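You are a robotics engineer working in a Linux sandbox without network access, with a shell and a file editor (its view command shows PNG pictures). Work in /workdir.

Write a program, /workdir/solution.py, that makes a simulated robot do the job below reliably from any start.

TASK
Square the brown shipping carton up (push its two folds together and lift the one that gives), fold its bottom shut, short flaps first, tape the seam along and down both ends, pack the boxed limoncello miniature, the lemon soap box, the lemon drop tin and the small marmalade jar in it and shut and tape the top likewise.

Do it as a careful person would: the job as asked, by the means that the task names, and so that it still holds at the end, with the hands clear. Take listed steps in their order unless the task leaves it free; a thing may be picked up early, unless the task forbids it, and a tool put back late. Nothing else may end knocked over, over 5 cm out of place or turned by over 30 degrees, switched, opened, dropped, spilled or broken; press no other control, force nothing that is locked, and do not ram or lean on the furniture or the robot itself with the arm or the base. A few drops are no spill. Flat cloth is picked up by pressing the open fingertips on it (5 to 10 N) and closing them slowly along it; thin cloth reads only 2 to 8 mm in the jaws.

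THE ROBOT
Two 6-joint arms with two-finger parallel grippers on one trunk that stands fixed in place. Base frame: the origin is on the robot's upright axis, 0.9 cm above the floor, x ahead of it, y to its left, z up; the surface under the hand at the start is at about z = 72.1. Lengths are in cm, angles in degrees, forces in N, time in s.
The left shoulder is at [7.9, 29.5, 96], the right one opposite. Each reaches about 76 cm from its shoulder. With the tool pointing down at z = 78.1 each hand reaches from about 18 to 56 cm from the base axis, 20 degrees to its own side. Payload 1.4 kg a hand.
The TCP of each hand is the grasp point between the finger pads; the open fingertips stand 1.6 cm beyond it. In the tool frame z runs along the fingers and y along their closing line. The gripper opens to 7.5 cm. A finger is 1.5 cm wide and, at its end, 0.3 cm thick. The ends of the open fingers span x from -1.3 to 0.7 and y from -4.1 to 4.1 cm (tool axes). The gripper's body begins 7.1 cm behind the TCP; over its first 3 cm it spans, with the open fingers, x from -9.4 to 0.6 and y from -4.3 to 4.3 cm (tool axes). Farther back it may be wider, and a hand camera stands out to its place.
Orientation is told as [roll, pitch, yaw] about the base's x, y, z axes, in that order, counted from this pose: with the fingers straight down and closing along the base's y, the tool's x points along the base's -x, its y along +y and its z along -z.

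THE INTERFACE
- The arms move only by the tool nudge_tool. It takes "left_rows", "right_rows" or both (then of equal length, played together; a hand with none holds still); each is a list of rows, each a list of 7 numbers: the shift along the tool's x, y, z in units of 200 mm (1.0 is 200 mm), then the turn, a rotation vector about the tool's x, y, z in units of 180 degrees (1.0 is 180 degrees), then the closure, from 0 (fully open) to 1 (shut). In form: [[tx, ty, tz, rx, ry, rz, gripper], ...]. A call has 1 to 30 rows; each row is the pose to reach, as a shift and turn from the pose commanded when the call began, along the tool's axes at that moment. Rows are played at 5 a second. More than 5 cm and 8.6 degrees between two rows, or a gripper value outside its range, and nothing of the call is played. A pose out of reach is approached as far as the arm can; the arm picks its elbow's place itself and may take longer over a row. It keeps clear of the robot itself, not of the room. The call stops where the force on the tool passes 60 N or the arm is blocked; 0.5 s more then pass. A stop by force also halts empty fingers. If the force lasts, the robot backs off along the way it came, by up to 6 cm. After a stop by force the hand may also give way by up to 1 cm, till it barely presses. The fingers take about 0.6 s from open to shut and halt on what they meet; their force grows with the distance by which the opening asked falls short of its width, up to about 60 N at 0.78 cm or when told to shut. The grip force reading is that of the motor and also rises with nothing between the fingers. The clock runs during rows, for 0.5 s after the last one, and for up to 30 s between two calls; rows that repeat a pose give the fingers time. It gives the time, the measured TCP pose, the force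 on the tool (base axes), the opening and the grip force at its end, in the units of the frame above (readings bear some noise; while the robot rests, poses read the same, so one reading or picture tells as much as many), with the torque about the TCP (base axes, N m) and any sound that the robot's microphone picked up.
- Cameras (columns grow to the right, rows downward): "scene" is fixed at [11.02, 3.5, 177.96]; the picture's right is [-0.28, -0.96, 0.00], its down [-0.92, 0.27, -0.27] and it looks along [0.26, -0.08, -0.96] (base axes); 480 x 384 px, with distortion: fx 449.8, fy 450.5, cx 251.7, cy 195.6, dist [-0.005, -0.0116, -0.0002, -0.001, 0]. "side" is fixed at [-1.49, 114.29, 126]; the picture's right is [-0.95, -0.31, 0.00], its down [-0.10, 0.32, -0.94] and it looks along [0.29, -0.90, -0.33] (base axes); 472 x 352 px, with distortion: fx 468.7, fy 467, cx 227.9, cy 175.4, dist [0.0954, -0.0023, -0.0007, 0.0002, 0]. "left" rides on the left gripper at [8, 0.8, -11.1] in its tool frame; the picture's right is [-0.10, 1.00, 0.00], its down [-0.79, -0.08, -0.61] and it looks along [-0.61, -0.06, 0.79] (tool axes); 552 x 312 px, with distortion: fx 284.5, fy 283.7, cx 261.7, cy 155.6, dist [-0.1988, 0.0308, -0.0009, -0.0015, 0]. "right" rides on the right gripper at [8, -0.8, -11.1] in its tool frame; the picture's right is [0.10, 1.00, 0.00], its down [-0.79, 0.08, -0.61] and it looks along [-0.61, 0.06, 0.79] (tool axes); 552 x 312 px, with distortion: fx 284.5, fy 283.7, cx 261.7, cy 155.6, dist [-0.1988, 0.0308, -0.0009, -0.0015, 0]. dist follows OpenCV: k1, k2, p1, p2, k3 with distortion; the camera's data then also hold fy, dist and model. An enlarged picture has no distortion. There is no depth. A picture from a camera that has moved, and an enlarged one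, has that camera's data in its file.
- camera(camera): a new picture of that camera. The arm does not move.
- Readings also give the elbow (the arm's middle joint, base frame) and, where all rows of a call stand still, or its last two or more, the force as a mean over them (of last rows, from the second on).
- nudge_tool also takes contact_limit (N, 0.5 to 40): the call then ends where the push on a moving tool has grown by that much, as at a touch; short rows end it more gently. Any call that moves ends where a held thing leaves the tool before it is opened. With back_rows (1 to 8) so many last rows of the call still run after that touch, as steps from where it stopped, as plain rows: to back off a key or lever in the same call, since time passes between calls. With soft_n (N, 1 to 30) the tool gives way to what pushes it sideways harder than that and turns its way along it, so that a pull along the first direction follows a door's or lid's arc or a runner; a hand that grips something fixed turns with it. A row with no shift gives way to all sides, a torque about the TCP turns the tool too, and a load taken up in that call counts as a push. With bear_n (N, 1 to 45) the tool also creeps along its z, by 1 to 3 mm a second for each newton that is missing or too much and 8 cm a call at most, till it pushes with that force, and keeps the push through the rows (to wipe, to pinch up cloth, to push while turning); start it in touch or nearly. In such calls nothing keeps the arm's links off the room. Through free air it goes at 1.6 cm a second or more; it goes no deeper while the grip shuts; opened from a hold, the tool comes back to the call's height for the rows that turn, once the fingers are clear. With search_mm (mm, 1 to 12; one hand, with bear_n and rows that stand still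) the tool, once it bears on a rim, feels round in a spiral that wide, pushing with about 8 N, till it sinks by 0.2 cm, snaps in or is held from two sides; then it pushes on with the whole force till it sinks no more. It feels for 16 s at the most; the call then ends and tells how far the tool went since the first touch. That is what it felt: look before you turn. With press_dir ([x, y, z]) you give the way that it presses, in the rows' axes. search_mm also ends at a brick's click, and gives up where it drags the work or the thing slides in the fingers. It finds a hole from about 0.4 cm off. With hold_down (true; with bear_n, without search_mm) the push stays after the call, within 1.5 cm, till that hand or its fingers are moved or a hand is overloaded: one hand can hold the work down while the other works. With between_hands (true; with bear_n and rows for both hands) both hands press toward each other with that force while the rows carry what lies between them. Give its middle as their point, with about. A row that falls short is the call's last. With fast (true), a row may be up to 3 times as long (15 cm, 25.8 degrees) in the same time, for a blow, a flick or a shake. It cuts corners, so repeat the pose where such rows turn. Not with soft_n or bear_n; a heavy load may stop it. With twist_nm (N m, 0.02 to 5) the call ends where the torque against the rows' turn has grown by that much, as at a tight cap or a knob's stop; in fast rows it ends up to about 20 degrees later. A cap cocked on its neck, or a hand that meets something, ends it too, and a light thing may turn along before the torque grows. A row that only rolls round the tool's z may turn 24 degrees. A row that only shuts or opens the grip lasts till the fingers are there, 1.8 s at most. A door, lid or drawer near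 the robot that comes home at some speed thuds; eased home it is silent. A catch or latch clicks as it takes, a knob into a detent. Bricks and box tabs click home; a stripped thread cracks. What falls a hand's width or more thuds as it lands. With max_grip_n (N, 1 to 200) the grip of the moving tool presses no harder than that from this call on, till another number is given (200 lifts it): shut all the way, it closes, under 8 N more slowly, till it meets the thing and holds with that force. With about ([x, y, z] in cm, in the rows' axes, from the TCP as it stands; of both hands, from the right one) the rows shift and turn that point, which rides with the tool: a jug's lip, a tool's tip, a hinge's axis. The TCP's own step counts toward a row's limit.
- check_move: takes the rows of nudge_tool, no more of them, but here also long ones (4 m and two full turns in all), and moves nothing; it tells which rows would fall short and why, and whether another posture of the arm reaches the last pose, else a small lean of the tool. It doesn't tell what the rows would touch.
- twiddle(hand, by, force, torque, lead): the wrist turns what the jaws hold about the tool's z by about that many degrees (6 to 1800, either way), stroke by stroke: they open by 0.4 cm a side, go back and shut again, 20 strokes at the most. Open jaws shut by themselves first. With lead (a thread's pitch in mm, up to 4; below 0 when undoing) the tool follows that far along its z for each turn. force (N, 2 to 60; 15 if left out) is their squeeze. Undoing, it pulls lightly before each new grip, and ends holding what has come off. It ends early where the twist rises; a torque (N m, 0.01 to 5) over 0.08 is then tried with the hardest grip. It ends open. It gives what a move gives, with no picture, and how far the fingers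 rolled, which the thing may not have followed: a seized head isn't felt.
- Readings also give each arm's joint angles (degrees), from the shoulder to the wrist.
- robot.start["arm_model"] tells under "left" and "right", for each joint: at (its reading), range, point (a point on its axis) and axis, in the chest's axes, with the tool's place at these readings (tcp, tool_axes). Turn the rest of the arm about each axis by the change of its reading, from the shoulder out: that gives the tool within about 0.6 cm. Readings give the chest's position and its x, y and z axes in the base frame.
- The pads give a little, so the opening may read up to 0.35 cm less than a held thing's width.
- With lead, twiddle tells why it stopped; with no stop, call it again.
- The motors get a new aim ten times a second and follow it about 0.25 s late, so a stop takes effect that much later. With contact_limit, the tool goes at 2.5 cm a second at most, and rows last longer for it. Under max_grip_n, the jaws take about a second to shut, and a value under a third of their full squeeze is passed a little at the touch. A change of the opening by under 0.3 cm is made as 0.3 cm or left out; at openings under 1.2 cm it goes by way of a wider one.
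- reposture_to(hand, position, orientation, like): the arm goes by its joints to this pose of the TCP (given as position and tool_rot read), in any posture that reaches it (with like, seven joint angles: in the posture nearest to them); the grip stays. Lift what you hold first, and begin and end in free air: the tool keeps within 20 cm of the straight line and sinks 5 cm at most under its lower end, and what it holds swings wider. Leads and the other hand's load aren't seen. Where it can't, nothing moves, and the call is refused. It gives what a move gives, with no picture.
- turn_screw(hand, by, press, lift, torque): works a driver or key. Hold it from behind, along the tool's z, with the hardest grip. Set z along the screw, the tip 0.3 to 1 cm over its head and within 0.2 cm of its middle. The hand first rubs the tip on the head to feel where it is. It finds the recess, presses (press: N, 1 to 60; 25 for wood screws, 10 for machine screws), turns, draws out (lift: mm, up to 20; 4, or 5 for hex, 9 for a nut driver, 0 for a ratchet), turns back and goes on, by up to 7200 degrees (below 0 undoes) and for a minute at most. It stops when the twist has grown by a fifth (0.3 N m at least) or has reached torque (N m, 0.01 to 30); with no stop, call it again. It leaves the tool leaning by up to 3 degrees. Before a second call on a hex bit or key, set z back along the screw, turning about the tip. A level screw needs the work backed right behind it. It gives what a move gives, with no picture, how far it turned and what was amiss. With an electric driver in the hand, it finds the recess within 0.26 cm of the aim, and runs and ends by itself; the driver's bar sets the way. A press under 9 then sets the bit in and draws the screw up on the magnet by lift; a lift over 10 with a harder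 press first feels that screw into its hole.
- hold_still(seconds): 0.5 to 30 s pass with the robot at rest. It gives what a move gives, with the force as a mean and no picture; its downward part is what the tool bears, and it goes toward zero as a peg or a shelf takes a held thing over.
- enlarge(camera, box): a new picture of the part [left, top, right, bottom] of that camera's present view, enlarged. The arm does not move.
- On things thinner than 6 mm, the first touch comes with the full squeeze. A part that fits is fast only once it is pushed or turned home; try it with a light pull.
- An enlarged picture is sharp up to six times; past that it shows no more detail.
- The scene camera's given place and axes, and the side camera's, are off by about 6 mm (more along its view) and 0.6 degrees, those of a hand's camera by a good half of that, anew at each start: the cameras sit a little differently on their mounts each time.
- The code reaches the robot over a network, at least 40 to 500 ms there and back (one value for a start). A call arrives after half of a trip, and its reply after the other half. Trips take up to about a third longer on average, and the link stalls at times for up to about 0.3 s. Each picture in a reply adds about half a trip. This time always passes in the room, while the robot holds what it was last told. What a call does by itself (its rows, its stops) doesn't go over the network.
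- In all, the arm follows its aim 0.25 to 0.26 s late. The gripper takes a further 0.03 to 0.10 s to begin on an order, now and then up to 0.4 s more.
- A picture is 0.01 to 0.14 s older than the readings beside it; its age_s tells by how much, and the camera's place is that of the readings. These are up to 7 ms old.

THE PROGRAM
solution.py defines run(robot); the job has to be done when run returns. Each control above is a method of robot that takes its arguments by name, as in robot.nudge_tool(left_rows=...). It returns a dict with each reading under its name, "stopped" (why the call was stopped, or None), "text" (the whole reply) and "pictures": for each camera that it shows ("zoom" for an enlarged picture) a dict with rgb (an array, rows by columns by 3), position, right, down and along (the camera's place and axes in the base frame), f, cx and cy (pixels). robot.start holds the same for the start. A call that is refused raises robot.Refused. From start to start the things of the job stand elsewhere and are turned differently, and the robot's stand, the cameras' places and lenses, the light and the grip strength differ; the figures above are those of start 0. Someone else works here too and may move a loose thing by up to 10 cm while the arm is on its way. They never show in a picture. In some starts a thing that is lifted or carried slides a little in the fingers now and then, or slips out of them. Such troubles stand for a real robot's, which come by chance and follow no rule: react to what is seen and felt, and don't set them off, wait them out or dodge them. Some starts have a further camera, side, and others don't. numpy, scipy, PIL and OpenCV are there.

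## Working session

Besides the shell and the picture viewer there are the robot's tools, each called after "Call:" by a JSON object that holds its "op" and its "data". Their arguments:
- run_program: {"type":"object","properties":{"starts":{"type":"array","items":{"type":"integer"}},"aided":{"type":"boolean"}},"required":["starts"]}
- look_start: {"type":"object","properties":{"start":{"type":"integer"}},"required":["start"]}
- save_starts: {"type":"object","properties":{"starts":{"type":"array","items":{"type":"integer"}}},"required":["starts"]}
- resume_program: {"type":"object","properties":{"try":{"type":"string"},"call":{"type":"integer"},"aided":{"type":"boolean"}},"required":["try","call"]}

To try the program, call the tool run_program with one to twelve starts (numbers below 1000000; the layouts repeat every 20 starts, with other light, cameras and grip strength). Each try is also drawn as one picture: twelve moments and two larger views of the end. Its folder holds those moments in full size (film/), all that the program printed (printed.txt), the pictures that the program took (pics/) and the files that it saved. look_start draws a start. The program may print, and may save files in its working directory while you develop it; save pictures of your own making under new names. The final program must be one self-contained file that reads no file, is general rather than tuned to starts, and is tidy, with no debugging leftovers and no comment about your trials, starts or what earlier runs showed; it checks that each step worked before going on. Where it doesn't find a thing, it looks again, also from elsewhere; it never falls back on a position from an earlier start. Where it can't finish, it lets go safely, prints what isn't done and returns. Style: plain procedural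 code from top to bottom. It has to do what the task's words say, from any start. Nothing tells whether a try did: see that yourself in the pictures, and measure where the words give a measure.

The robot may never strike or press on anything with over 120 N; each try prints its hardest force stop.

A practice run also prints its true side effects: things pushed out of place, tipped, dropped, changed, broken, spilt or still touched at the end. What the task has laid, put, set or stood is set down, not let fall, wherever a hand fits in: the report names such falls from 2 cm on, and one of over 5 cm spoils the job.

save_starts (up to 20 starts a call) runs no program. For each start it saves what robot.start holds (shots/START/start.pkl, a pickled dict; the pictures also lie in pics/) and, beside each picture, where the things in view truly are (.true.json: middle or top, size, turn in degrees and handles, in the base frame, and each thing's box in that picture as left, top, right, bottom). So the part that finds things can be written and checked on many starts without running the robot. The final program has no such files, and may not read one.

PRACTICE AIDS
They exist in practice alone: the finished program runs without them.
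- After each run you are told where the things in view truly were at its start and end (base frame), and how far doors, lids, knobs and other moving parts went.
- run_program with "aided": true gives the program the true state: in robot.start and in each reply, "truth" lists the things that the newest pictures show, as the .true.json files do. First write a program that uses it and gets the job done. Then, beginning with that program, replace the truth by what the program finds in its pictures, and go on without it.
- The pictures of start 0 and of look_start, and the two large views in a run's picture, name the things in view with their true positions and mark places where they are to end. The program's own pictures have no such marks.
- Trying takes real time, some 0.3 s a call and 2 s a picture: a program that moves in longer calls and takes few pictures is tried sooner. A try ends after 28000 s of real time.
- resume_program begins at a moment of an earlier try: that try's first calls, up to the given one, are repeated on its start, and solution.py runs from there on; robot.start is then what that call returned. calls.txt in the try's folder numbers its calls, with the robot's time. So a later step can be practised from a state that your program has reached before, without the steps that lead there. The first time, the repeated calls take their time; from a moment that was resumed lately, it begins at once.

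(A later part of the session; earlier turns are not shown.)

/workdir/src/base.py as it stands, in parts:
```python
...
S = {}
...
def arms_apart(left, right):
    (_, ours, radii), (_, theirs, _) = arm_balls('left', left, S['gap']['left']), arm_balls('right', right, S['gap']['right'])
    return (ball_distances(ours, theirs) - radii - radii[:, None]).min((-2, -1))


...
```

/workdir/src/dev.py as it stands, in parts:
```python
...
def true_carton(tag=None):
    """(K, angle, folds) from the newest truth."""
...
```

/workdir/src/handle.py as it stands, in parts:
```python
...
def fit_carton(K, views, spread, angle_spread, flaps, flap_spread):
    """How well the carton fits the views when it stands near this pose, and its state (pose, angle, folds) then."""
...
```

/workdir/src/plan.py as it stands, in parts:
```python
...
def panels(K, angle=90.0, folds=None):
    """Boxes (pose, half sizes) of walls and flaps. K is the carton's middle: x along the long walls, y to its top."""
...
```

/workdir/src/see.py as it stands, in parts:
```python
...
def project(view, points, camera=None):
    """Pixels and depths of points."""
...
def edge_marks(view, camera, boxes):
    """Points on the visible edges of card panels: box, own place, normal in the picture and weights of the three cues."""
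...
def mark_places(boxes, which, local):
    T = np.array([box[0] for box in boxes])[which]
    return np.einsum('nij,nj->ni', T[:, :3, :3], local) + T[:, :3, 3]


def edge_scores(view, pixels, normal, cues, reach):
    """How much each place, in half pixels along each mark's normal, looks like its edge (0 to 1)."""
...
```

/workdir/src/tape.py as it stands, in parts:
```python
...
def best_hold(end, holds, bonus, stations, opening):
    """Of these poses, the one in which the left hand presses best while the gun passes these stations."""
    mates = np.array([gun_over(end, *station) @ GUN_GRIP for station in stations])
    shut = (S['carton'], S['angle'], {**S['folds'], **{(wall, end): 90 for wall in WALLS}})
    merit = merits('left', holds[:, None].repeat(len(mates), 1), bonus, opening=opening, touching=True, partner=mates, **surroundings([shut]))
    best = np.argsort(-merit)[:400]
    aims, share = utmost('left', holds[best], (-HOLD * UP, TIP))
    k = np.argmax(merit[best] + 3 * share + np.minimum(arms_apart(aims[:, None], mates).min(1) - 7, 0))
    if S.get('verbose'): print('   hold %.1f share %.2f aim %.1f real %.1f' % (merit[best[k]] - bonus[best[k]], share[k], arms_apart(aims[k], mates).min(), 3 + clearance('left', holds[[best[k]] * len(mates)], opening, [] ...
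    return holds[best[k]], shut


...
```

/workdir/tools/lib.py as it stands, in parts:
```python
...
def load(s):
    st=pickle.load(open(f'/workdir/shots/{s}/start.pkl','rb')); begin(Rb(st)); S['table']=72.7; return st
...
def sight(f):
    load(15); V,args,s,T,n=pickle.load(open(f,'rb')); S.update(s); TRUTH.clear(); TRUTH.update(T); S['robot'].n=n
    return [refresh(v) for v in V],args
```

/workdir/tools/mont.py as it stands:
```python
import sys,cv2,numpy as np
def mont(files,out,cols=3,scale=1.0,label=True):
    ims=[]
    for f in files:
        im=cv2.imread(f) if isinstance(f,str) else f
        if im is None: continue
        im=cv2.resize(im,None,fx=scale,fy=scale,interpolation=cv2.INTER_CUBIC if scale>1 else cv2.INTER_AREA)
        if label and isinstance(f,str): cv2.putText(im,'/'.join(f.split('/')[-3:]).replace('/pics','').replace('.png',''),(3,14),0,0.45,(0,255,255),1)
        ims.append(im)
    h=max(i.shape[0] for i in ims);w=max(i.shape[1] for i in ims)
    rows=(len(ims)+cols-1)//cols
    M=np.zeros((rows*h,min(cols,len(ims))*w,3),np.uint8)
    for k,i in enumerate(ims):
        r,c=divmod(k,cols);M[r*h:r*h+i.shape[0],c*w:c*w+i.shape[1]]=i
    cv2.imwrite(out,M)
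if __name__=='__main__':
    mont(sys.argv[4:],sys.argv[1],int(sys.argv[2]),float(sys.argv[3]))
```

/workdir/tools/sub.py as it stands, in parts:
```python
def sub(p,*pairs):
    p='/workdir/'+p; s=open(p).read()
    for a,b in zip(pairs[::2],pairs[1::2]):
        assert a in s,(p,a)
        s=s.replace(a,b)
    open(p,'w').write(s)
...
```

```bash
cd /workdir && cat src/pack.py src/dev.py
```

```text
# ---------------------------------------------------------------- packing

BERTHS = {'limoncello': (-2.6, -4.0, 0), 'soap box': (-5.5, 1.3, 0), 'jar': (1.9, 1.3, 0), 'tin': (-5.0, 1.0, 3.0)}
PITCHES, TILTS = np.arange(-54, 37, 6), np.arange(-20, 21, 5)
GRIPS = {'limoncello': 7.5, 'soap box': 7.5, 'jar': 12, 'tin': 12}


def berth(name):
    """Where in the carton a thing is to lie; the end under the right flap stays free, so that this flap can be creased."""
    along, across, level = BERTHS[name]
    K = S['carton']
    return pose(at(K, (along, BOARD + level - HEIGHT / 2, across)), rot(UP, heading(K[:3, 0])))


def over_carton(point, margin):
    return (np.abs(at(inv(S['carton']), point)[::2]) < vec(LENGTH, WIDTH) / 2 + margin).all()


def raised(hand, T, rises):
    """Tool poses so far straight above each of these."""
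    above = pose(T[..., None, :3, 3] + np.outer(rises, UP), T[..., None, :3, :3])
    return np.where((np.array(rises) > 1)[:, None, None], eased(hand, above), above)


def holds(hand, name, places, pitches, tilts, rises, opening):
    """For each of these poses of a thing and each pitch of the fingers: the merit of the best hold on it, and its tool pose."""
    length, width, height = S['sizes'][name]
    grid = np.stack(np.meshgrid(pitches, tilts, range(0, 360, 15 if length == width else 180), indexing='ij'), -1).reshape(-1, 3)
    R = FINGERS_DOWN @ Rotation.from_euler('yxz', grid, degrees=True).as_matrix()
    tip = np.maximum(min(height - 2.8, 1.3), 0.6 + np.abs(R[:, 2, 1]) * opening / 2)
    overlap = height - tip - np.abs(R[:, 2, 1]) * width / 2
    liking = 3 * np.minimum(overlap - 1.8, 0) - np.abs(grid[:, 1]) / 20 - np.abs(grid[:, 0] - 15) / 200 + np.minimum(grid[:, 0] + 20, 0) / 12
    T = np.array(places)[:, None] @ pose(np.outer(tip, UP) - R @ TIP + (R @ vec(0.5, 0, 1.1)) * vec(1, 1, 0), R)
    merit = merits(hand, raised(hand, T.reshape(-1, 4, 4), rises), enough=1.5, opening=opening, boxes=boxes_but(name), touching=True, partner=False)
    merit = (merit.reshape(T.shape[:2]) + liking).reshape(len(places), len(pitches), -1)
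    return merit.max(2), np.take_along_axis(T.reshape(*merit.shape, 4, 4), merit.argmax(2)[..., None, None, None], 2)[:, :, 0]


def best_transfer(hand, name, places, bonus=0.0):
    """The best way for a hand to take a thing to one of these places: merit, the place, and the tool poses at both ends."""
    takes, starts = holds(hand, name, [S['poses'][name]], PITCHES, TILTS, (0, 3, 7), FULL_GAP)
    many = len(places) > 1
    able = np.argsort(-takes[0])[:4 if many else None]
    puts, ends = holds(hand, name, places, PITCHES[able], (-10, 0, 10) if many else TILTS, (0, 5, 10), S['sizes'][name][1] + 1)
    merit = np.minimum(takes[:, able], puts) + 0.2 * (takes[:, able] + puts) + np.reshape(bonus, (-1, 1))
    i, k = np.unravel_index(merit.argmax(), merit.shape)
    if S.get('verbose'): print('  ', name, hand, 'take %.1f put %.1f pitch %d' % (takes[0, able[k]], puts[i, k], PITCHES[able[k]]))  #dev
    return merit[i, k], places[i], starts[0, able[k]], ends[i, k]


def staging_places(name):
    """Free places for a thing, and how well the right hand could pack it from each."""
    length, width, _ = S['sizes'][name]
    spots = grid_of(range(24, 60, 3), range(-24, 12, 3), range(0, 1 if length == width else 180, 20))
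    spots = spots[(np.linalg.norm(spots[:, :2] - FEET['right'][:2], axis=1) < 53) & (np.linalg.norm(spots[:, :2] - FEET['left'][:2], axis=1) < 64)]
    places, rim = bench_pose(spots), outline(-S['sizes'][name] / 2, S['sizes'][name] / 2)
    room = room_for(places, rim, -1, name, 'board')
    heights = np.array([[underlay(p)[2] for p in at(G, CUBE[::2] * (S['sizes'][name] / 2 + 1))] for G in places])
    places[:, 2, 3] = heights[:, 0]
    free = (room > 1.5) & (np.ptp(heights, axis=1) < 0.1)
    pitches = PITCHES[np.argsort(-holds('right', name, [berth(name)], PITCHES, TILTS, (0, 5, 10), width + 1)[0][0])[:3]]
    ease = holds('right', name, places[free], pitches, [0], (0, 7), FULL_GAP)[0].max(1) + 0.1 * np.minimum(room[free], 4)
    best = np.argsort(-ease)[:150]
    return places[free][best], 2 * np.minimum(ease[best] - 1.6, 0)


def set_down(hand, name, place, T):
    way = raised(hand, T, (19, 14, 10, 7, 4.5, 2, 0.6, -0.1) if over_carton(place[:3, 3], 0) else (6, 2, 0.6, -0.1))
    if name == 'jar' and over_carton(place[:3, 3], 0):
        way[:-2, :3, 3] += S['carton'][:3, 0]
    travel(hand, way[0])
    follow(**{hand: way})
    print('gap %.2f' % gap(hand), end=' '); dbg('at', hand, TIP, place)  #dev
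    note_thing(name, place)
    release(hand, gap(hand) + 1.2, way[-3::-1])


def transfer(hand, name, place, start, end, wary):
    """Takes a thing up and sets it down elsewhere; tells whether it did."""
    (length, width, height), G = S['sizes'][name], S['poses'][name]
    travel(hand, eased(hand, shifted(start, 4 * UP) @ pose((0, 0, -4))), FULL_GAP)
    if not see_close(hand, name) and wary:
        return False
    start, G = S['poses'][name] @ inv(G) @ start, S['poses'][name]
    follow(**{hand: raised(hand, start, (6, 3.5, 0, 0))})
    grip(wait=7, options={'max_grip_n': GRIPS[name]}, **{hand: 0})
    print('   grip %.2f' % gap(hand), end=' '); dbg('at', hand, TIP, S['poses'][name], ' ')  #dev
    if not 0.8 < gap(hand) / width < 1.2:
        release(hand, FULL_GAP, raised(hand, start, (3, 7)))
        return False
    del S['things'][name]
    S['taken'] = hand, name, G, start
    S['held'][hand] = np.array([(*at(inv(start) @ G, (x * (length - width) / 2, 0, height / 2)), 0.6 * width) for x in (-1, 0, 1)])
    move(speed=8, **{hand: list(raised(hand, start, (3, 7)))})
    set_down(hand, name, place, end)
    return True


def draw_near(name):
    """A fingertip presses on a thing that lies too far off to be taken, and draws it nearer."""
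    G, size = S['poses'][name], S['sizes'][name]
    shifts = grid_of(range(-14, -1), range(-8, 9, 2), 0)
    ways = pose(G[:3, 3] + shifts[:, None] * np.linspace(0.3, 1, 4)[:, None], G[:3, :3])
    room = room_for(ways, outline(-size / 2, size / 2), -1, name, 'board').min(1)
    ease = np.max([holds(hand, name, ways[:, -1], PITCHES[::2], TILTS, (0, 7), FULL_GAP)[0].max(1) for hand in HANDS], 0)
    goal = ways[np.argmax(ease + 5 * np.minimum(room - 0.5, 0) - np.linalg.norm(shifts, axis=1) / 20), -1]
    paths = placed([at(T, size * UP) for T in (G, goal)], gripping(slanted(range(0, 360, 15), range(10, 66, 5), range(0, 360, 15)), -UP))
    hand, k = best_hand(paths, -paths[:, 0, 2, 2], opening=0.1, touching=True, boxes=boxes_but(name))
    (start, end), pull = paths[k], 2 * unit(goal[:3, 3] - G[:3, 3])
    print('   draw', name, hand, fm(goal[:2, 3] - G[:2, 3]))  #dev
    travel(hand, eased(hand, shifted(start, 3 * UP)), 0.1)
    move(speed=3, wait=2, **{hand: [start, pressing(hand, start, (-5 * UP, TIP)), pressing(hand, end, (pull - 5 * UP, TIP))]})
    move(speed=6, **{hand: [end, eased(hand, shifted(end, 4 * UP))]})
    note_thing(name, goal)


def find_fallen(name):
    """Finds a thing that has slipped out of a hand; tells whether it lies in the carton."""
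    hand = next(h for h in HANDS if S['held'][h] is not None)
    below, S['held'][hand] = at(measured(hand), TIP), None
    grip(options={'max_grip_n': 200}, **{hand: 4})
    move(speed=8, **{hand: list(raised(hand, S['aim'][hand], (3, 6)))})
    if over_carton(below, -2):
        return True
    note_thing(name, pose(underlay(below)))
    try:
        see_thing(name, 28)
    except Failed:
        if not over_carton(below, 5):
            raise
        return True
    return False


def pack_thing(name):
    """The right hand packs a thing; if it can't take it well where it lies, the thing is first laid elsewhere."""
    for attempt in range(8):
        see_carton()
        see_thing(name)
        hand, (merit, *plan) = 'right', best_transfer('right', name, [berth(name)])
        direct = merit > 0.2 - 0.3 * attempt
        if not direct:
            places, ease = staging_places(name)
            hand, (merit, *plan) = max(((h, best_transfer(h, name, places, ease)) for h in HANDS), key=lambda way: way[1][0])
        try:
            if merit < -0.8 - 0.3 * attempt:
                draw_near(name)
            elif transfer(hand, name, *plan, attempt < 3) and direct:
                look('right'); true_good(name, True)  #dev
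                return
        except Slipped:
            if find_fallen(name):
                return
    raise Failed('the %s cannot be packed' % name)


def pack_goods():
    stand_carton('top')
    flaps = [(wall, 'top') for wall in SHORT]
    for _ in range(2):
        if max(S['folds'].get(flap, 0) for flap in flaps) > -12:
            push_flaps(SHORT, 'top', -55)
            see_carton(flaps=flaps)
    shift_carton('top', free_place(vec(43, -28, -80), (4, 4, 8)))
    for name in BERTHS:
        if name in S['poses']:
            pack_thing(name)
            S['poses'].pop(name)
            S['things'].pop(name, None)
# ---------------------------------------------------------------- development aids
import pickle, time, os
np.set_printoptions(precision=2, suppress=True, linewidth=200)
TRUTH = {}


class Spy:
    def __init__(self, robot):
        self.r = robot; self.start = robot.start; self.Refused = robot.Refused; self.n = 0; self.log = []
        self.keep(robot.start)
    def keep(self, reply):
        for t in reply.get('truth') or []:
            TRUTH[t['name'].replace('brown shipping ', '')] = dict(t, call=self.n)
    def __getattr__(self, name):
        def call(**k):
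            self.n += 1
            reply = getattr(self.r, name)(**k)
            self.keep(reply)
            if 'left_position' in reply and 'aim' in S:
                self.log.append((self.n, {k: v for k, v in reply.items() if k not in ('pictures', 'text')}, dict(S['aim'])))
                if len(self.log) % 5 == 0 or 'out of reach' in reply['text']: pickle.dump(self.log, open('log.pkl', 'wb'))
            if name == 'check_move' and (falls_short(reply) or not S.get('checked')): S['checked'] = 1; print('   check', reply['text'][:300].replace('\n', ' | '))
            if name in ('nudge_tool', 'hold_still', 'reposture_to'):
                extra = [l for l in reply['text'].split('\n') if not l.startswith(('stops so far', 'clock', 'left_', 'right_', 'chest', 'left joints', 'right joints', 'heard: rip'))]
                if extra: print('   [%d]' % self.n, ' | '.join(extra))
            return reply
        return call


def show(tag, *hands):
    for h in hands or HANDS:
        M, A = measured(h), S['aim'][h]
        print('[%d] %s %s' % (S['robot'].n, tag, h[0]), fm(M[:3, 3]), 'err', fm(M[:3, 3] - A[:3, 3]), 'rot', fm(rotvec(M[:3, :3] @ A[:3, :3].T), 0), 'F', fm(force(h), 0), 'gap', gap(h))


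def raw_project(c, P):
    d = np.asarray(P, float) - c['position']
    z = d @ c['along']
    return vec(c['cx'] + c['f'] * (d @ c['right']) / z, c['cy'] + c['f'] * (d @ c['down']) / z), z


def peek(cam, centre, radius):
    c = S['cams'][cam]
    (u, v), z = raw_project(c, centre)
    h, w = c['shape']
    a = min(c['f'] * radius / z, w / 2); b = a * h / w
    u = np.clip(u, a, w - a); v = np.clip(v, b, h - b)
    return S['robot'].enlarge(camera=cam, box=[int(u - a), int(v - b), int(u + a), int(v + b)])['pictures']['zoom']


def tstate(tag='', gun=False):
    n = S['robot'].n
    out = []
    for k, t in TRUTH.items():
        if t['call'] != n: continue
        if k == 'carton' or (gun and k == 'blue tape gun'): out.append('%s %s yaw %g tilt %s' % (k, fm(t['centre']), t.get('yaw'), t.get('tilt')))
        elif 'now' in t and abs(t['now']) > 1.0 and k not in ('carton back wall',): out.append('%s=%g' % (''.join(w[0] if i else w[:2] for i, w in enumerate(k.split()[1:3])), t['now']))
    print('[%d] %s truth:' % (n, tag), '; '.join(out))


def checkpoint(name):
    note(S['robot'].hold_still(seconds=0.5))
    pickle.dump(({k: v for k, v in S.items() if k not in ('robot', 'whole')}, TRUTH, S['robot'].n), open('ck_%s.pkl' % name, 'wb'))
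    print('CHECKPOINT', name, 'call', S['robot'].n, 'clock', S['reading']['clock'])


def dev_begin(robot, state=None):
    spy = Spy(robot)
    if state and robot.start['clock'] > 0:
        import base64, zlib
        s, t, n = min((pickle.loads(zlib.decompress(base64.b64decode(x))) for x in state), key=lambda c: abs(c[0]['reading']['clock'] - robot.start['clock']))
        S.clear(); S.update(s); TRUTH.update(t); spy.n = n; S['robot'] = spy
        note(robot.start)
    else:
        begin(spy)
        S['cams'] = {k: dict({a: b for a, b in p.items() if a != 'rgb'}, shape=p['rgb'].shape[:2]) for k, p in robot.start['pictures'].items()}
    S['verbose'] = 1
    return spy


def carton0():
    t = TRUTH['carton']
    return pose([t['centre'][0], t['centre'][1], t['foot_top_z'][0]], rot(UP, t['yaw']))


def tip(p, R, off=(0, 0, 1.6)):
    return pose(np.asarray(p, float) - R @ np.asarray(off, float), R)


def chk(hand, Ts):
    r = [solve_arm(hand, T) for T in (Ts if isinstance(Ts, list) else [Ts])]
    k = int(np.argmin([a[1] for a in r]))
    if r[k][1] < 3: print('!! reach', hand, k, r[k][0], round(r[k][1], 1))
    return Ts


def fm(v, n=1):
    return '(' + ' '.join('%.*f' % (n, a) for a in np.ravel(v)) + ')'


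def lean(d, t):
    return unit(d) * math.sin(math.radians(t)) - UP * math.cos(math.radians(t))





def gun0():
    t = TRUTH['blue tape gun']
    return pose([t['centre'][0], t['centre'][1], t['foot_top_z'][0]], rot(UP, t['yaw'])) @ pose((3.8, 0.93, 0))


def true_carton(tag=None):
    """(K, angle, folds) from the newest truth."""
    if not TRUTH: return
    n = max(t['call'] for k, t in TRUTH.items() if k.startswith('carton ') and 'now' in t)
    seen = {k: t for k, t in TRUTH.items() if t['call'] == n and k.startswith('carton') and 'centre' in t and 'leaflet' not in k}
    folds = {tuple(k.split()[1:3]): t['now'] for k, t in TRUTH.items() if k.endswith('flap')}
    key = lambda k: 'front' if k == 'carton' else k.split()[1] if k.endswith('wall') else tuple(k.split()[1:3])
    def res(x):
        P = panels(pose(x[:3], from_rotvec(x[3:6])), x[6], folds); r = []
        for k, t in seen.items():
            r += list(P[key(k)][0][:3, 3] - t['centre'])
            if k.endswith('flap'): r += list(8 * (P[key(k)][0][:3, 0] * ENDS[key(k)[1]] - t['axis']))
            if k.endswith('wall'): r += [x[6] - (180 - t['now'] if 'back' in k else t['now'])]
        return np.array(r)
    c = np.mean([t['centre'] for t in seen.values()], 0); best = None
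    for R in Rotation.create_group('O'):
        s = optimize.least_squares(res, np.r_[c, np.degrees(R.as_rotvec()), 60], max_nfev=40)
        if best is None or s.cost < best.cost: best = s
        if best.cost < 0.3: break
    x = best.x; K = pose(x[:3], from_rotvec(x[3:6]))
    if 'carton' not in S: S['things']['carton'] = list(panels(K, x[6], folds).values())
    if tag is not None:
        print('[%d] %s carton' % (S['robot'].n, tag), fm(x[:3]), 'e az %.0f z %.2f' % (heading(K[:3, 0]), K[2, 0]), 'fz %.2f nz %.2f' % (K[2, 1], K[2, 2]), 'ang %.1f' % x[6], 'cost %.2f' % best.cost if best.cost > .3 else '',
              ' '.join('%s%s=%.0f' % (key(k)[0][0], key(k)[1][0], t['now']) for k, t in seen.items() if k.endswith('flap') and abs(t['now']) > 1))
    return K, x[6], folds


def shot(centre=None, radius=24, cam='side'):
    if centre is None: centre = np.mean([b[0][:3, 3] for b in S['things']['carton']], 0)
    if TRUTH and S.get('verbose', 0) > 1: peek(cam if cam in S['cams'] else 'scene', centre, radius)


def true_things():
    S['table'] = TRUTH['carton']['foot_top_z'][0] if 'carton' in TRUTH else TRUTH['carton left wall']['centre'][2] - 0.8
    for k, t in TRUTH.items():
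        if 'size' in t and 'centre' in t and k != 'carton': S['things'][k] = [(pose(t['centre'], rot(UP, t['yaw'])), np.array(t['size']) / 2)]
    S['verbose'] = True


def dbg(tag, hand, spot=TIP, C=np.eye(4), end='\n'):
    print(tag, hand[0], fm(at(inv(C) @ measured(hand), spot), 2 if tag else 1) + fm(force(hand), 0), end=end)


def dbg_choice(hand, path, settings):
    if S.get('verbose', 0) > 2:
        room, free = clearance(hand, path, **settings)
        print('   choose', hand[0], 'free %.1f@%d room %.0f' % (free.min(), free.argmin(), room.min()), 'z', fm(path[-1, :3, 2], 2), 'q', fm(solve_arm(hand, path[-1])[0], 0))


def fl():
    return ' '.join('%s%s=%.0f' % (k.split()[1][0], k.split()[2][0], t['now']) for k, t in sorted(TRUTH.items()) if k.endswith('flap') and abs(t['now']) > 2 and t['call'] >= S['robot'].n - 1)


def inspect(hand, target, normal, far=(18, 30)):
    q = np.random.default_rng(0).uniform((-60, -30, 25, -80, 10, -110), (85, 90, 160, 80, 170, 110), (400000, 6))
    T = tool_pose(hand, q)
    sight = target - T[:, :3, 3] - T[:, :3, :3] @ vec(8, 0, -11.1)
    d = np.linalg.norm(sight, axis=1)
    good = ((T[:, :3, :3] @ unit((-0.42, 0, 0.9)) * sight).sum(1) > 0.985 * d) & (d > far[0]) & (d < far[1])
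    T, m = T[good], -(sight @ normal / d)[good]
    m[clearance(hand, T)[1] < 3.5] = -9
    travel(hand, T[np.argmax(m)], 7.5); look(hand)


def limit(hand, T, opening, boxes):
    _, m, r = arm_balls(hand, T, opening)
    d = {k: box_distance(m, b) - r for k, b in boxes.items()}
    return ' '.join('%s:%d=%.1f' % (k if isinstance(k, str) else k[0] + k[1][0].upper(), d[k].argmin() - PALM, d[k].min()) for k in sorted(d, key=lambda k: d[k].min())[:3])


TRUE_NAME = {'limoncello': 'boxed limoncello miniature', 'soap box': 'lemon soap box', 'tin': 'lemon drop tin', 'jar': 'small marmalade jar'}


def true_good(name, say=False):
    if not TRUTH: return
    t = TRUTH[TRUE_NAME[name]]
    G = pose(vec(*t['centre'][:2], t['foot_top_z'][0]) + S.get('bias', 0), rot(UP, t['yaw']))
    if say: print('   true', name, fm(G[:3, 3]), 'in carton', fm(at(inv(S['carton']), G[:3, 3])), 'tilt', t['tilt'], 'age', S['robot'].n - t['call'])
    return G


def slim(view):
    return {k: (v.astype(np.uint8) if k == 'rgb' else v) for k, v in view.items() if k not in ('warmth', 'light')}


def keep_sight(views, *args):
    pickle.dump(([slim(v) for v in views], args, {k: v for k, v in S.items() if k not in ('robot', 'whole', 'reading')}, TRUTH, S['robot'].n), open('sight_%04d.pkl' % S['robot'].n, 'wb'))


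def keep_close(view, name, before, score, G):
    pickle.dump((slim(view), name, before, TRUTH, S['table']), open('close_%04d.pkl' % S['robot'].n, 'wb'))
    print('   close', name, '%.2f' % score, fm(G[:2, 3] - before[:2, 3]), '%.0f' % apart(G, before)[1])


def dbg_sight(flaps, share, wide):
    import sys
    line = '[%d] %s: %s a%.0f %s sh%.2f%s' % (S['robot'].n, S.pop('did', sys._getframe(2).f_code.co_name), fm(carton_place(), 0), S['angle'], fm([S['folds'][f] for f in flaps], 0) if flaps else '', share, ' WIDE' * int(wide > 0.4))
    if TRUTH:
        K, angle, folds = true_carton(); S.setdefault('bias', S['carton'][:3, 3] - K[:3, 3]); d, a = apart(shifted(K, S['bias']), S['carton'])
        line += ' | a%.0f %s' % (angle, ' '.join('%s%s=%.0f' % (f[0][0], f[1][0], v) for f, v in sorted(folds.items()) if f in flaps or abs(v - S['folds'].get(f, 0)) > 3)) + (' OFF %.1f %.0f' % (d, a)) * int(d > 1 or a > 3)
    print(line)


def whence(e):
    import traceback
    return '   FAILED [%d] ' % S['robot'].n + ' < '.join('%s:%d' % (f.name, f.lineno) for f in traceback.extract_tb(e.__traceback__)[:0:-1])
```

```bash
cd /workdir && cat tools/dry.py tools/lib.py tools/sub.py; ls runs | tail -15; ls runs/080_start7 | head -50
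```

```text
import os,sys,traceback
os.environ['PARTS']='base plan see spot find survey square handle tape close pack main dev'
exec(open('/workdir/tools/lib.py').read()); exec(open('/workdir/tools/sim.py').read())
def see_carton(*a,**k):
    park(*HANDS)
    d=S.pop('did','')
    if d.startswith('carry') and V: say('   ',d)
_tp=taping_place
def taping_place(e):
    p=_tp(e); say(fm(p,0),'%.1f/%.0f'%CAND[-1][2:4],end=' '); return p
_tr=transfer
def transfer(hand,name,place,start,end,wary):
    G=S['poses'][name]; R=G[:3,:3].T@start[:3,:3]
    b=[x for k,t in S['things'].items() if k!=name for x in t]
    m=[merits(hand,raised(hand,T[None],r),enough=1.5,opening=o,boxes=b,touching=True,partner=False)[0] for T,r,o in ((start,(0,3,7),7.5),(end,(0,5,10),GOODS[name][1]+1))]
    if os.environ.get('P'): say('%s.%s(%.1f %.1f p%.0f t%.0f)'%(name[:3],hand[0],*m,math.degrees(math.atan2(R[2,0],-R[2,2])),math.degrees(math.asin(R[2,1]))),end=' ')
    return _tr(hand,name,place,start,end,wary)
def see_close(*a): return True
def see_thing(n): park(*HANDS)
_gap=gap
def gap(hand):
    f=sys._getframe(1)
    return GOODS[f.f_locals['name']][1] if f.f_code.co_name=='transfer' else GUN_HANDLE if f.f_code.co_name in ('take_gun','swing_gun') else _gap(hand)
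say=print; V=int(os.environ.get('V',0))
if not V: print=nothing
for s in map(int,sys.argv[1:]):
    world(s); S['gun home']=S['poses']['gun']; S['verbose']=V; t=time.time()
    C=bench_frame(); note_carton(*opened(bench_pose(squaring_place(vec(*C[:2,3],heading(C[:3,0])))[0]),90)); err=''
    for st in STEPS[2:]:
        try: st[1](*st[2:])
        except Exception as e:
            err='FAILED '+repr(e)+' < '.join('%s:%d'%(f.name,f.lineno) for f in traceback.extract_tb(e.__traceback__)[:0:-1]); break
    say(s,'%.0fs'%(time.time()-t),S['robot'].n,' '.join('%s.%s(%.1f,%.0f)'%(w,h[0],f,r) for w,h,f,r in LOG if (f<0.4-0.8*(w=='bend') or r<7) and w!='squaring_hands'),err,flush=True)
import sys,os
sys.path.insert(0,'/workdir/tools')
from mont import mont
for _p in os.environ.get('PARTS','base plan see spot find survey square handle tape close pack dev').split(): exec(compile(open(f'/workdir/src/{_p}.py').read(),_p,'exec'))
def draw(view,boxes,camera=None,im=None,col=None):
    im=view['rgb'][:,:,::-1].astype(np.uint8).copy() if im is None else im
    camera=view['pose'] if camera is None else camera
    w,l,n,c=edge_marks(view,camera,boxes)
    if len(w):
        for p,k in zip(project(view,mark_places(boxes,w,l),camera)[0],np.abs(c).argmax(1)): cv2.circle(im,tuple((p*8).round().astype(int)),6,col or [(0,0,255),(0,255,0),(255,0,0)][k],-1,cv2.LINE_AA,3)
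    cv2.drawContours(im,cv2.findContours(view['hidden'],cv2.RETR_LIST,cv2.CHAIN_APPROX_NONE)[0],-1,(255,255,0),1)
    return im
class Rb:
    def __init__(s,st): s.start=st
def load(s):
    st=pickle.load(open(f'/workdir/shots/{s}/start.pkl','rb')); begin(Rb(st)); S['table']=72.7; return st
def ck(f,s=15):
    load(s); c=pickle.load(open('/workdir/runs/'+f,'rb')); S.update(c[0]); TRUTH.clear(); TRUTH.update(c[1])
def refresh(v):
    v['rgb']=v['rgb'].astype(np.float32); soft=np.log(cv2.GaussianBlur(v['rgb'],(0,0),0.6)+8)
    v['warmth'],v['light']=soft[...,0]-soft[...,2],soft[...,:2].mean(-1)
    if v['owner']=='scene': paint(v['hidden'], v, at(PLATE[0], CUBE * (PLATE[1] + 0.5)))
    return v
def survey_of(s):
    load(s); V,T,K,z=pickle.load(open(f'/workdir/runs/0{68 if s<12 else 69}_start{s}/survey.pkl','rb'))
    for v in V.values(): refresh(v)
    L=pickle.load(open('/workdir/tools/lay.pkl','rb'))[s]
    return V,{**L['T'],**T},L
def mapim(a):
    a=np.asarray(a)
    if a.dtype==bool: a=a*255
    a=np.clip(a,0,255).astype(np.uint8)
    a=np.dstack([a]*3) if a.ndim==2 else a[:,:,::-1]
    return a[::-1,::-1].copy()
def mp(p): return (int(MAP.shape[1]-1-(p[1]-MAP[0,0,1])/MAP_CELL),int(MAP.shape[0]-1-(p[0]-MAP[0,0,0])/MAP_CELL))
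import glob
def sight(f):
    load(15); V,args,s,T,n=pickle.load(open(f,'rb')); S.update(s); TRUTH.clear(); TRUTH.update(T); S['robot'].n=n
    return [refresh(v) for v in V],args
def sub(p,*pairs):
    p='/workdir/'+p; s=open(p).read()
    for a,b in zip(pairs[::2],pairs[1::2]):
        assert a in s,(p,a)
        s=s.replace(a,b)
    open(p,'w').write(s)
def put(p,name,text):
    """replaces the top-level function of this name"""
    import re
    p='/workdir/'+p; s=open(p).read(); a=s.index('def %s('%name); m=re.search(r'\n\n\n(?=\S)',s[a:])
    s=s[:a]+text.strip('\n')+(s[a+m.start():] if m else '\n') if text.strip() else s[:a]+(s[a+m.end():] if m else '')
    open(p,'w').write(s)
078_start9
079_start17
079_start4
080_start0
080_start1
080_start11
080_start12
080_start13
080_start18
080_start19
080_start2
080_start3
080_start4
080_start5
080_start7
calls.txt
ck_1.pkl
ck_2.pkl
ck_3.pkl
ck_4.pkl
ck_5.pkl
ck_6.pkl
close_0393.pkl
close_0406.pkl
close_0523.pkl
close_0541.pkl
close_0564.pkl
close_0582.pkl
close_0605.pkl
close_0610.pkl
close_0628.pkl
close_0651.pkl
close_0669.pkl
close_0869.pkl
close_0882.pkl
close_0897.pkl
close_0901.pkl
film
film.png
log.pkl
log.txt
pics
printed.txt
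sight_0154.pkl
sight_0164.pkl
sight_0173.pkl
sight_0187.pkl
sight_0203.pkl
sight_0219.pkl
sight_0236.pkl
sight_0258.pkl
sight_0265.pkl
sight_0272.pkl
sight_0289.pkl
sight_0309.pkl
sight_0329.pkl
sight_0349.pkl
sight_0368.pkl
sight_0370.pkl
sight_0389.pkl
sight_0456.pkl
sight_0469.pkl
sight_0484.pkl
sight_0503.pkl
sight_0519.pkl
```

```bash
cd /workdir && python3 - <<'E'
import sys; sys.path.insert(0,'tools')
from sub import *
sub('src/tape.py',"np.minimum(arms_apart(aims[:, None], mates).min(1) - 7, 0))","3 * np.minimum(arms_apart(aims[:, None], mates).min(1) - 6.5, 0))")
E
V=1 python3 tools/dry.py 1 3 18 2>&1 | grep -E "hold|^[0-9]|FAILED"
```

```text
   hold 3.0 share 0.95 aim 16.3 real 6.7 (58 38 77 15 91 1)
   hold 2.4 share 1.00 aim 6.8 real 5.5 (38 50 64 26 42 4)
   hold 2.8 share 1.00 aim 16.3 real 5.4 (58 50 70 15 87 -3)
   hold 0.9 share 1.00 aim 6.1 real 4.3 (37 69 52 18 30 16)
1 22s 625 lay_carton.r(0.1,5) bend_over.r(0.8,4) 
   hold 2.8 share 1.00 aim 14.4 real 5.4 (50 35 80 20 87 -3)
   hold -0.5 share 0.93 aim 6.4 real 3.2 (26 69 36 59 31 49)
   hold 2.8 share 1.00 aim 15.9 real 5.4 (49 47 78 11 87 -3)
   hold 0.3 share 1.00 aim 6.2 real 4.0 (27 68 56 17 29 27)
3 22s 658 bend_over.r(1.7,7) 
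   hold 3.0 share 0.95 aim 15.9 real 6.7 (55 34 87 10 91 1)
   hold 2.0 share 1.00 aim 6.7 real 4.9 (33 50 66 28 38 13)
   hold 2.8 share 1.00 aim 15.6 real 5.4 (52 45 82 8 87 -3)
   hold 0.6 share 0.98 aim 6.0 real 3.5 (29 77 37 45 33 40)
18 21s 596 plan_carry.r(1.4,5) 
```

```bash
cd /workdir && cat > tools/fs.py <<'E'
import os
os.environ['PARTS']='base plan see spot find survey square handle tape close pack main dev'
exec(open('/workdir/tools/lib.py').read())
def agreement(view,state,base):
    boxes=list(panels(*state).values()); which,local,normal,cues=edge_marks(view,view['pose'],boxes)
    s=edge_scores(view,project(view,mark_places(boxes,which,local))[0],normal,cues,1.5).max(1)
    return [(s-b).sum() for b in base]
out=[]
for f in sorted(glob.glob('runs/080_start*/sight_*.pkl'))[int(sys.argv[1])::2]:
    V,(poses,spread,asp,flaps)=sight(f)
    if not flaps: continue
    K,a,folds=true_carton()
    share,st=fit_carton(poses[0],V,spread,asp,flaps,15)
    for flap in flaps:
        A=np.arange(-60,101,4)
        sc=np.array([agreement(V[0],(st[0],st[1],{**st[2],flap:x}),(0.2,0.3,0.4,0.5)) for x in A])
        out.append((f,flap,folds[flap],st[2][flap],S['folds'].get(flap,0),share,sc))
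pickle.dump(out,open('/tmp/fs%s.pkl'%sys.argv[1],'wb'))
E
export OMP_NUM_THREADS=1; time (python3 tools/fs.py 0 & python3 tools/fs.py 1; wait)
python3 - <<'E'
import pickle,numpy as np
o=pickle.load(open('/tmp/fs0.pkl','rb'))+pickle.load(open('/tmp/fs1.pkl','rb')); A=np.arange(-60,101,4)
print(len(o))
for f,flap,t,fit,exp,sh,sc in sorted(o,key=lambda x:x[0]):
    b=A[sc.argmax(0)]
    if abs(fit-t)>6 or np.abs(b-t).max()>7: print(f[9:],flap,'true %.0f fit %.0f exp %.0f sh %.2f'%(t,fit,exp,sh),b,(sc.max(0)-sc[np.abs(A-t)<5].max(0)).round(0))
E
```

```text
273
start0/sight_0293.pkl ('front', 'bottom') true 90 fit 90 exp 90 sh 0.69 [-4 -4 92 92] [25.  8.  0.  0.]
start0/sight_0293.pkl ('back', 'bottom') true 90 fit 91 exp 90 sh 0.69 [ 92  92  92 100] [0. 0. 0. 0.]
start0/sight_0358.pkl ('front', 'bottom') true 90 fit 91 exp 90 sh 0.61 [44 44 92 92] [14.  3.  0.  0.]
start0/sight_0358.pkl ('back', 'bottom') true 90 fit 89 exp 90 sh 0.61 [48 92 92 92] [5. 0. 0. 0.]
start0/sight_0410.pkl ('back', 'bottom') true 90 fit 88 exp 90 sh 0.61 [64 92 96 96] [3. 0. 0. 1.]
start0/sight_0527.pkl ('front', 'bottom') true 90 fit 91 exp 90 sh 0.62 [48 92 92 92] [1. 0. 0. 0.]
start1/sight_0134.pkl ('front', 'bottom') true 0 fit 0 exp 0 sh 0.08 [92 92 92 92] [17. 25. 34. 43.]
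start1/sight_0134.pkl ('right', 'bottom') true 0 fit 0 exp 0 sh 0.08 [88 88 88 80] [15. 21. 27. 33.]
start1/sight_0134.pkl ('back', 'bottom') true 1 fit -1 exp 0 sh 0.08 [  0   0 100 100] [ 0.  0.  2. 10.]
start1/sight_0134.pkl ('left', 'bottom') true 1 fit -0 exp 0 sh 0.08 [-60 -60 -60 -60] [6. 7. 7. 7.]
start1/sight_0153.pkl ('front', 'bottom') true 0 fit 3 exp 0 sh 0.04 [100 100 100 100] [13. 22. 30. 39.]
start1/sight_0153.pkl ('right', 'bottom') true 0 fit 0 exp 0 sh 0.04 [100 100 100 100] [13. 20. 27. 34.]
start1/sight_0153.pkl ('back', 'bottom') true 1 fit -0 exp 0 sh 0.04 [-60 -60 -60  84] [5. 7. 8. 9.]
start1/sight_0153.pkl ('left', 'bottom') true 1 fit 6 exp 0 sh 0.04 [96 96 96 96] [ 3. 10. 17. 24.]
start1/sight_0171.pkl ('left', 'bottom') true 1 fit 31 exp 31 sh 0.00 [ 8 96 96 96] [ 5.  8. 14. 20.]
start1/sight_0171.pkl ('right', 'bottom') true 0 fit 31 exp 31 sh 0.00 [92 92 92 92] [15. 23. 30. 38.]
start1/sight_0173.pkl ('front', 'bottom') true 0 fit 3 exp 0 sh 0.01 [100 100 100 100] [ 3.  8. 12. 17.]
start1/sight_0173.pkl ('right', 'bottom') true 0 fit 31 exp 31 sh 0.01 [92 92 92 92] [15. 22. 30. 38.]
start1/sight_0173.pkl ('back', 'bottom') true 1 fit 0 exp 0 sh 0.01 [-40 -40 -60 -60] [10.  6.  5.  3.]
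start1/sight_0173.pkl ('left', 'bottom') true 1 fit 32 exp 31 sh 0.01 [100 100 100 100] [ 7. 13. 19. 24.]
start11/sight_0232.pkl ('left', 'bottom') true 67 fit 68 exp 66 sh 0.79 [76 76 76 76] [6. 6. 6. 6.]
start11/sight_0349.pkl ('front', 'bottom') true 90 fit 90 exp 90 sh 0.80 [52 52 96 96] [16.  7.  3.  4.]
start11/sight_0349.pkl ('back', 'bottom') true 90 fit 90 exp 90 sh 0.80 [52 52 96 96] [13.  3.  0.  0.]
start11/sight_0614.pkl ('right', 'top') true 29 fit 31 exp 31 sh 0.62 [ 36  32  32 100] [1. 0. 0. 0.]
start11/sight_0635.pkl ('left', 'top') true 61 fit 62 exp 60 sh 0.70 [28 28 60 88] [4. 1. 0. 0.]
start11/sight_0797.pkl ('front', 'top') true 90 fit 90 exp 90 sh 0.89 [56 80 80 80] [4. 0. 0. 0.]
start11/sight_0797.pkl ('back', 'top') true 90 fit 90 exp 90 sh 0.89 [60 60 80 80] [10.  0.  0.  0.]
start12/sight_0227.pkl ('right', 'bottom') true -1 fit 29 exp 31 sh 0.62 [0 0 0 0] [0. 0. 0. 0.]
start12/sight_0249.pkl ('left', 'bottom') true 41 fit 65 exp 66 sh 0.52 [44 44 44 84] [0. 0. 0. 0.]
start12/sight_0269.pkl ('left', 'bottom') true 74 fit 65 exp 66 sh 0.66 [64 64 64 64] [9. 7. 6. 4.]
start19/sight_0206.pkl ('left', 'bottom') true 74 fit 73 exp 66 sh 0.60 [84 84 84 84] [1. 1. 1. 1.]
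start19/sight_0206.pkl ('right', 'bottom') true 63 fit 66 exp 66 sh 0.60 [76 76 76 76] [3. 3. 3. 3.]
start19/sight_0237.pkl ('front', 'bottom') true 11 fit 14 exp 25 sh 0.72 [28 28 12 12] [5. 0. 0. 0.]
start19/sight_0380.pkl ('front', 'bottom') true 90 fit 90 exp 90 sh 0.80 [52 52 52 88] [23. 13.  2.  0.]
start19/sight_0380.pkl ('back', 'bottom') true 90 fit 90 exp 90 sh 0.80 [60 60 96 96] [15.  7.  3.  4.]
start19/sight_0677.pkl ('back', 'top') true 20 fit 21 exp 25 sh 0.65 [28 20 20 72] [2. 0. 0. 0.]
start2/sight_0191.pkl ('left', 'bottom') true 66 fit 67 exp 66 sh 0.59 [80 72 72 72] [12. 12. 12. 12.]
start2/sight_0391.pkl ('front', 'bottom') true 90 fit 90 exp 90 sh 0.60 [ 64 100 100 100] [7. 5. 7. 9.]
start2/sight_0391.pkl ('back', 'bottom') true 90 fit 90 exp 90 sh 0.60 [48 92 92 92] [8. 0. 0. 0.]
start3/sight_0191.pkl ('left', 'bottom') true 65 fit 71 exp 66 sh 0.69 [68 68 68 68] [0. 0. 0. 0.]
start4/sight_0189.pkl ('left', 'bottom') true 66 fit 69 exp 66 sh 0.58 [68 72 72 76] [0. 0. 0. 1.]
start4/sight_0221.pkl ('front', 'bottom') true 20 fit 22 exp 25 sh 0.68 [-32 -32  24  24] [9. 4. 0. 0.]
start4/sight_0241.pkl ('back', 'bottom') true 24 fit 52 exp 48 sh 0.49 [24 24 24 24] [0. 0. 0. 0.]
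start4/sight_0309.pkl ('front', 'bottom') true 53 fit 90 exp 90 sh 0.05 [92 92 92 92] [10. 15. 21. 27.]
start4/sight_0309.pkl ('back', 'bottom') true 48 fit 90 exp 90 sh 0.05 [72 72 72 72] [ 9. 15. 21. 27.]
start5/sight_0225.pkl ('left', 'bottom') true 64 fit 70 exp 66 sh 0.77 [68 72 72 72] [0. 0. 1. 1.]
start5/sight_0485.pkl ('front', 'bottom') true 90 fit 90 exp 90 sh 0.76 [48 92 92 92] [5. 0. 0. 0.]
start5/sight_0887.pkl ('back', 'top') true 90 fit 90 exp 90 sh 0.80 [ 0 80 80 80] [6. 1. 1. 0.]
start5/sight_0939.pkl ('front', 'top') true 90 fit 90 exp 90 sh 0.82 [64 84 84 84] [1. 0. 0. 0.]
start5/sight_0939.pkl ('back', 'top') true 90 fit 90 exp 90 sh 0.82 [ 0 80 80 80] [3. 1. 1. 1.]
start7/sight_0456.pkl ('front', 'bottom') true 90 fit 90 exp 90 sh 0.55 [48 48 48 84] [32. 21. 10.  2.]
start7/sight_0456.pkl ('back', 'bottom') true 90 fit 90 exp 90 sh 0.55 [ 64 100 100 100] [12.  6.  9. 11.]
start7/sight_0826.pkl ('back', 'top') true 21 fit 21 exp 25 sh 0.61 [20 20 20 72] [0. 0. 0. 6.]
start7/sight_0946.pkl ('front', 'top') true 47 fit 48 exp 49 sh 0.07 [100 100 100 100] [15. 25. 34. 43.]
start7/sight_0946.pkl ('back', 'top') true 46 fit 35 exp 39 sh 0.07 [80 80 80 80] [14. 28. 42. 56.]
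start7/sight_0966.pkl ('front', 'top') true 47 fit 49 exp 49 sh 0.08 [92 92 92 92] [14. 23. 31. 40.]
start7/sight_0966.pkl ('back', 'top') true 48 fit 31 exp 39 sh 0.08 [72 72 72 72] [ 5. 14. 23. 32.]
real	1m48.541s
user	3m24.482s
sys	0m0.816s
```

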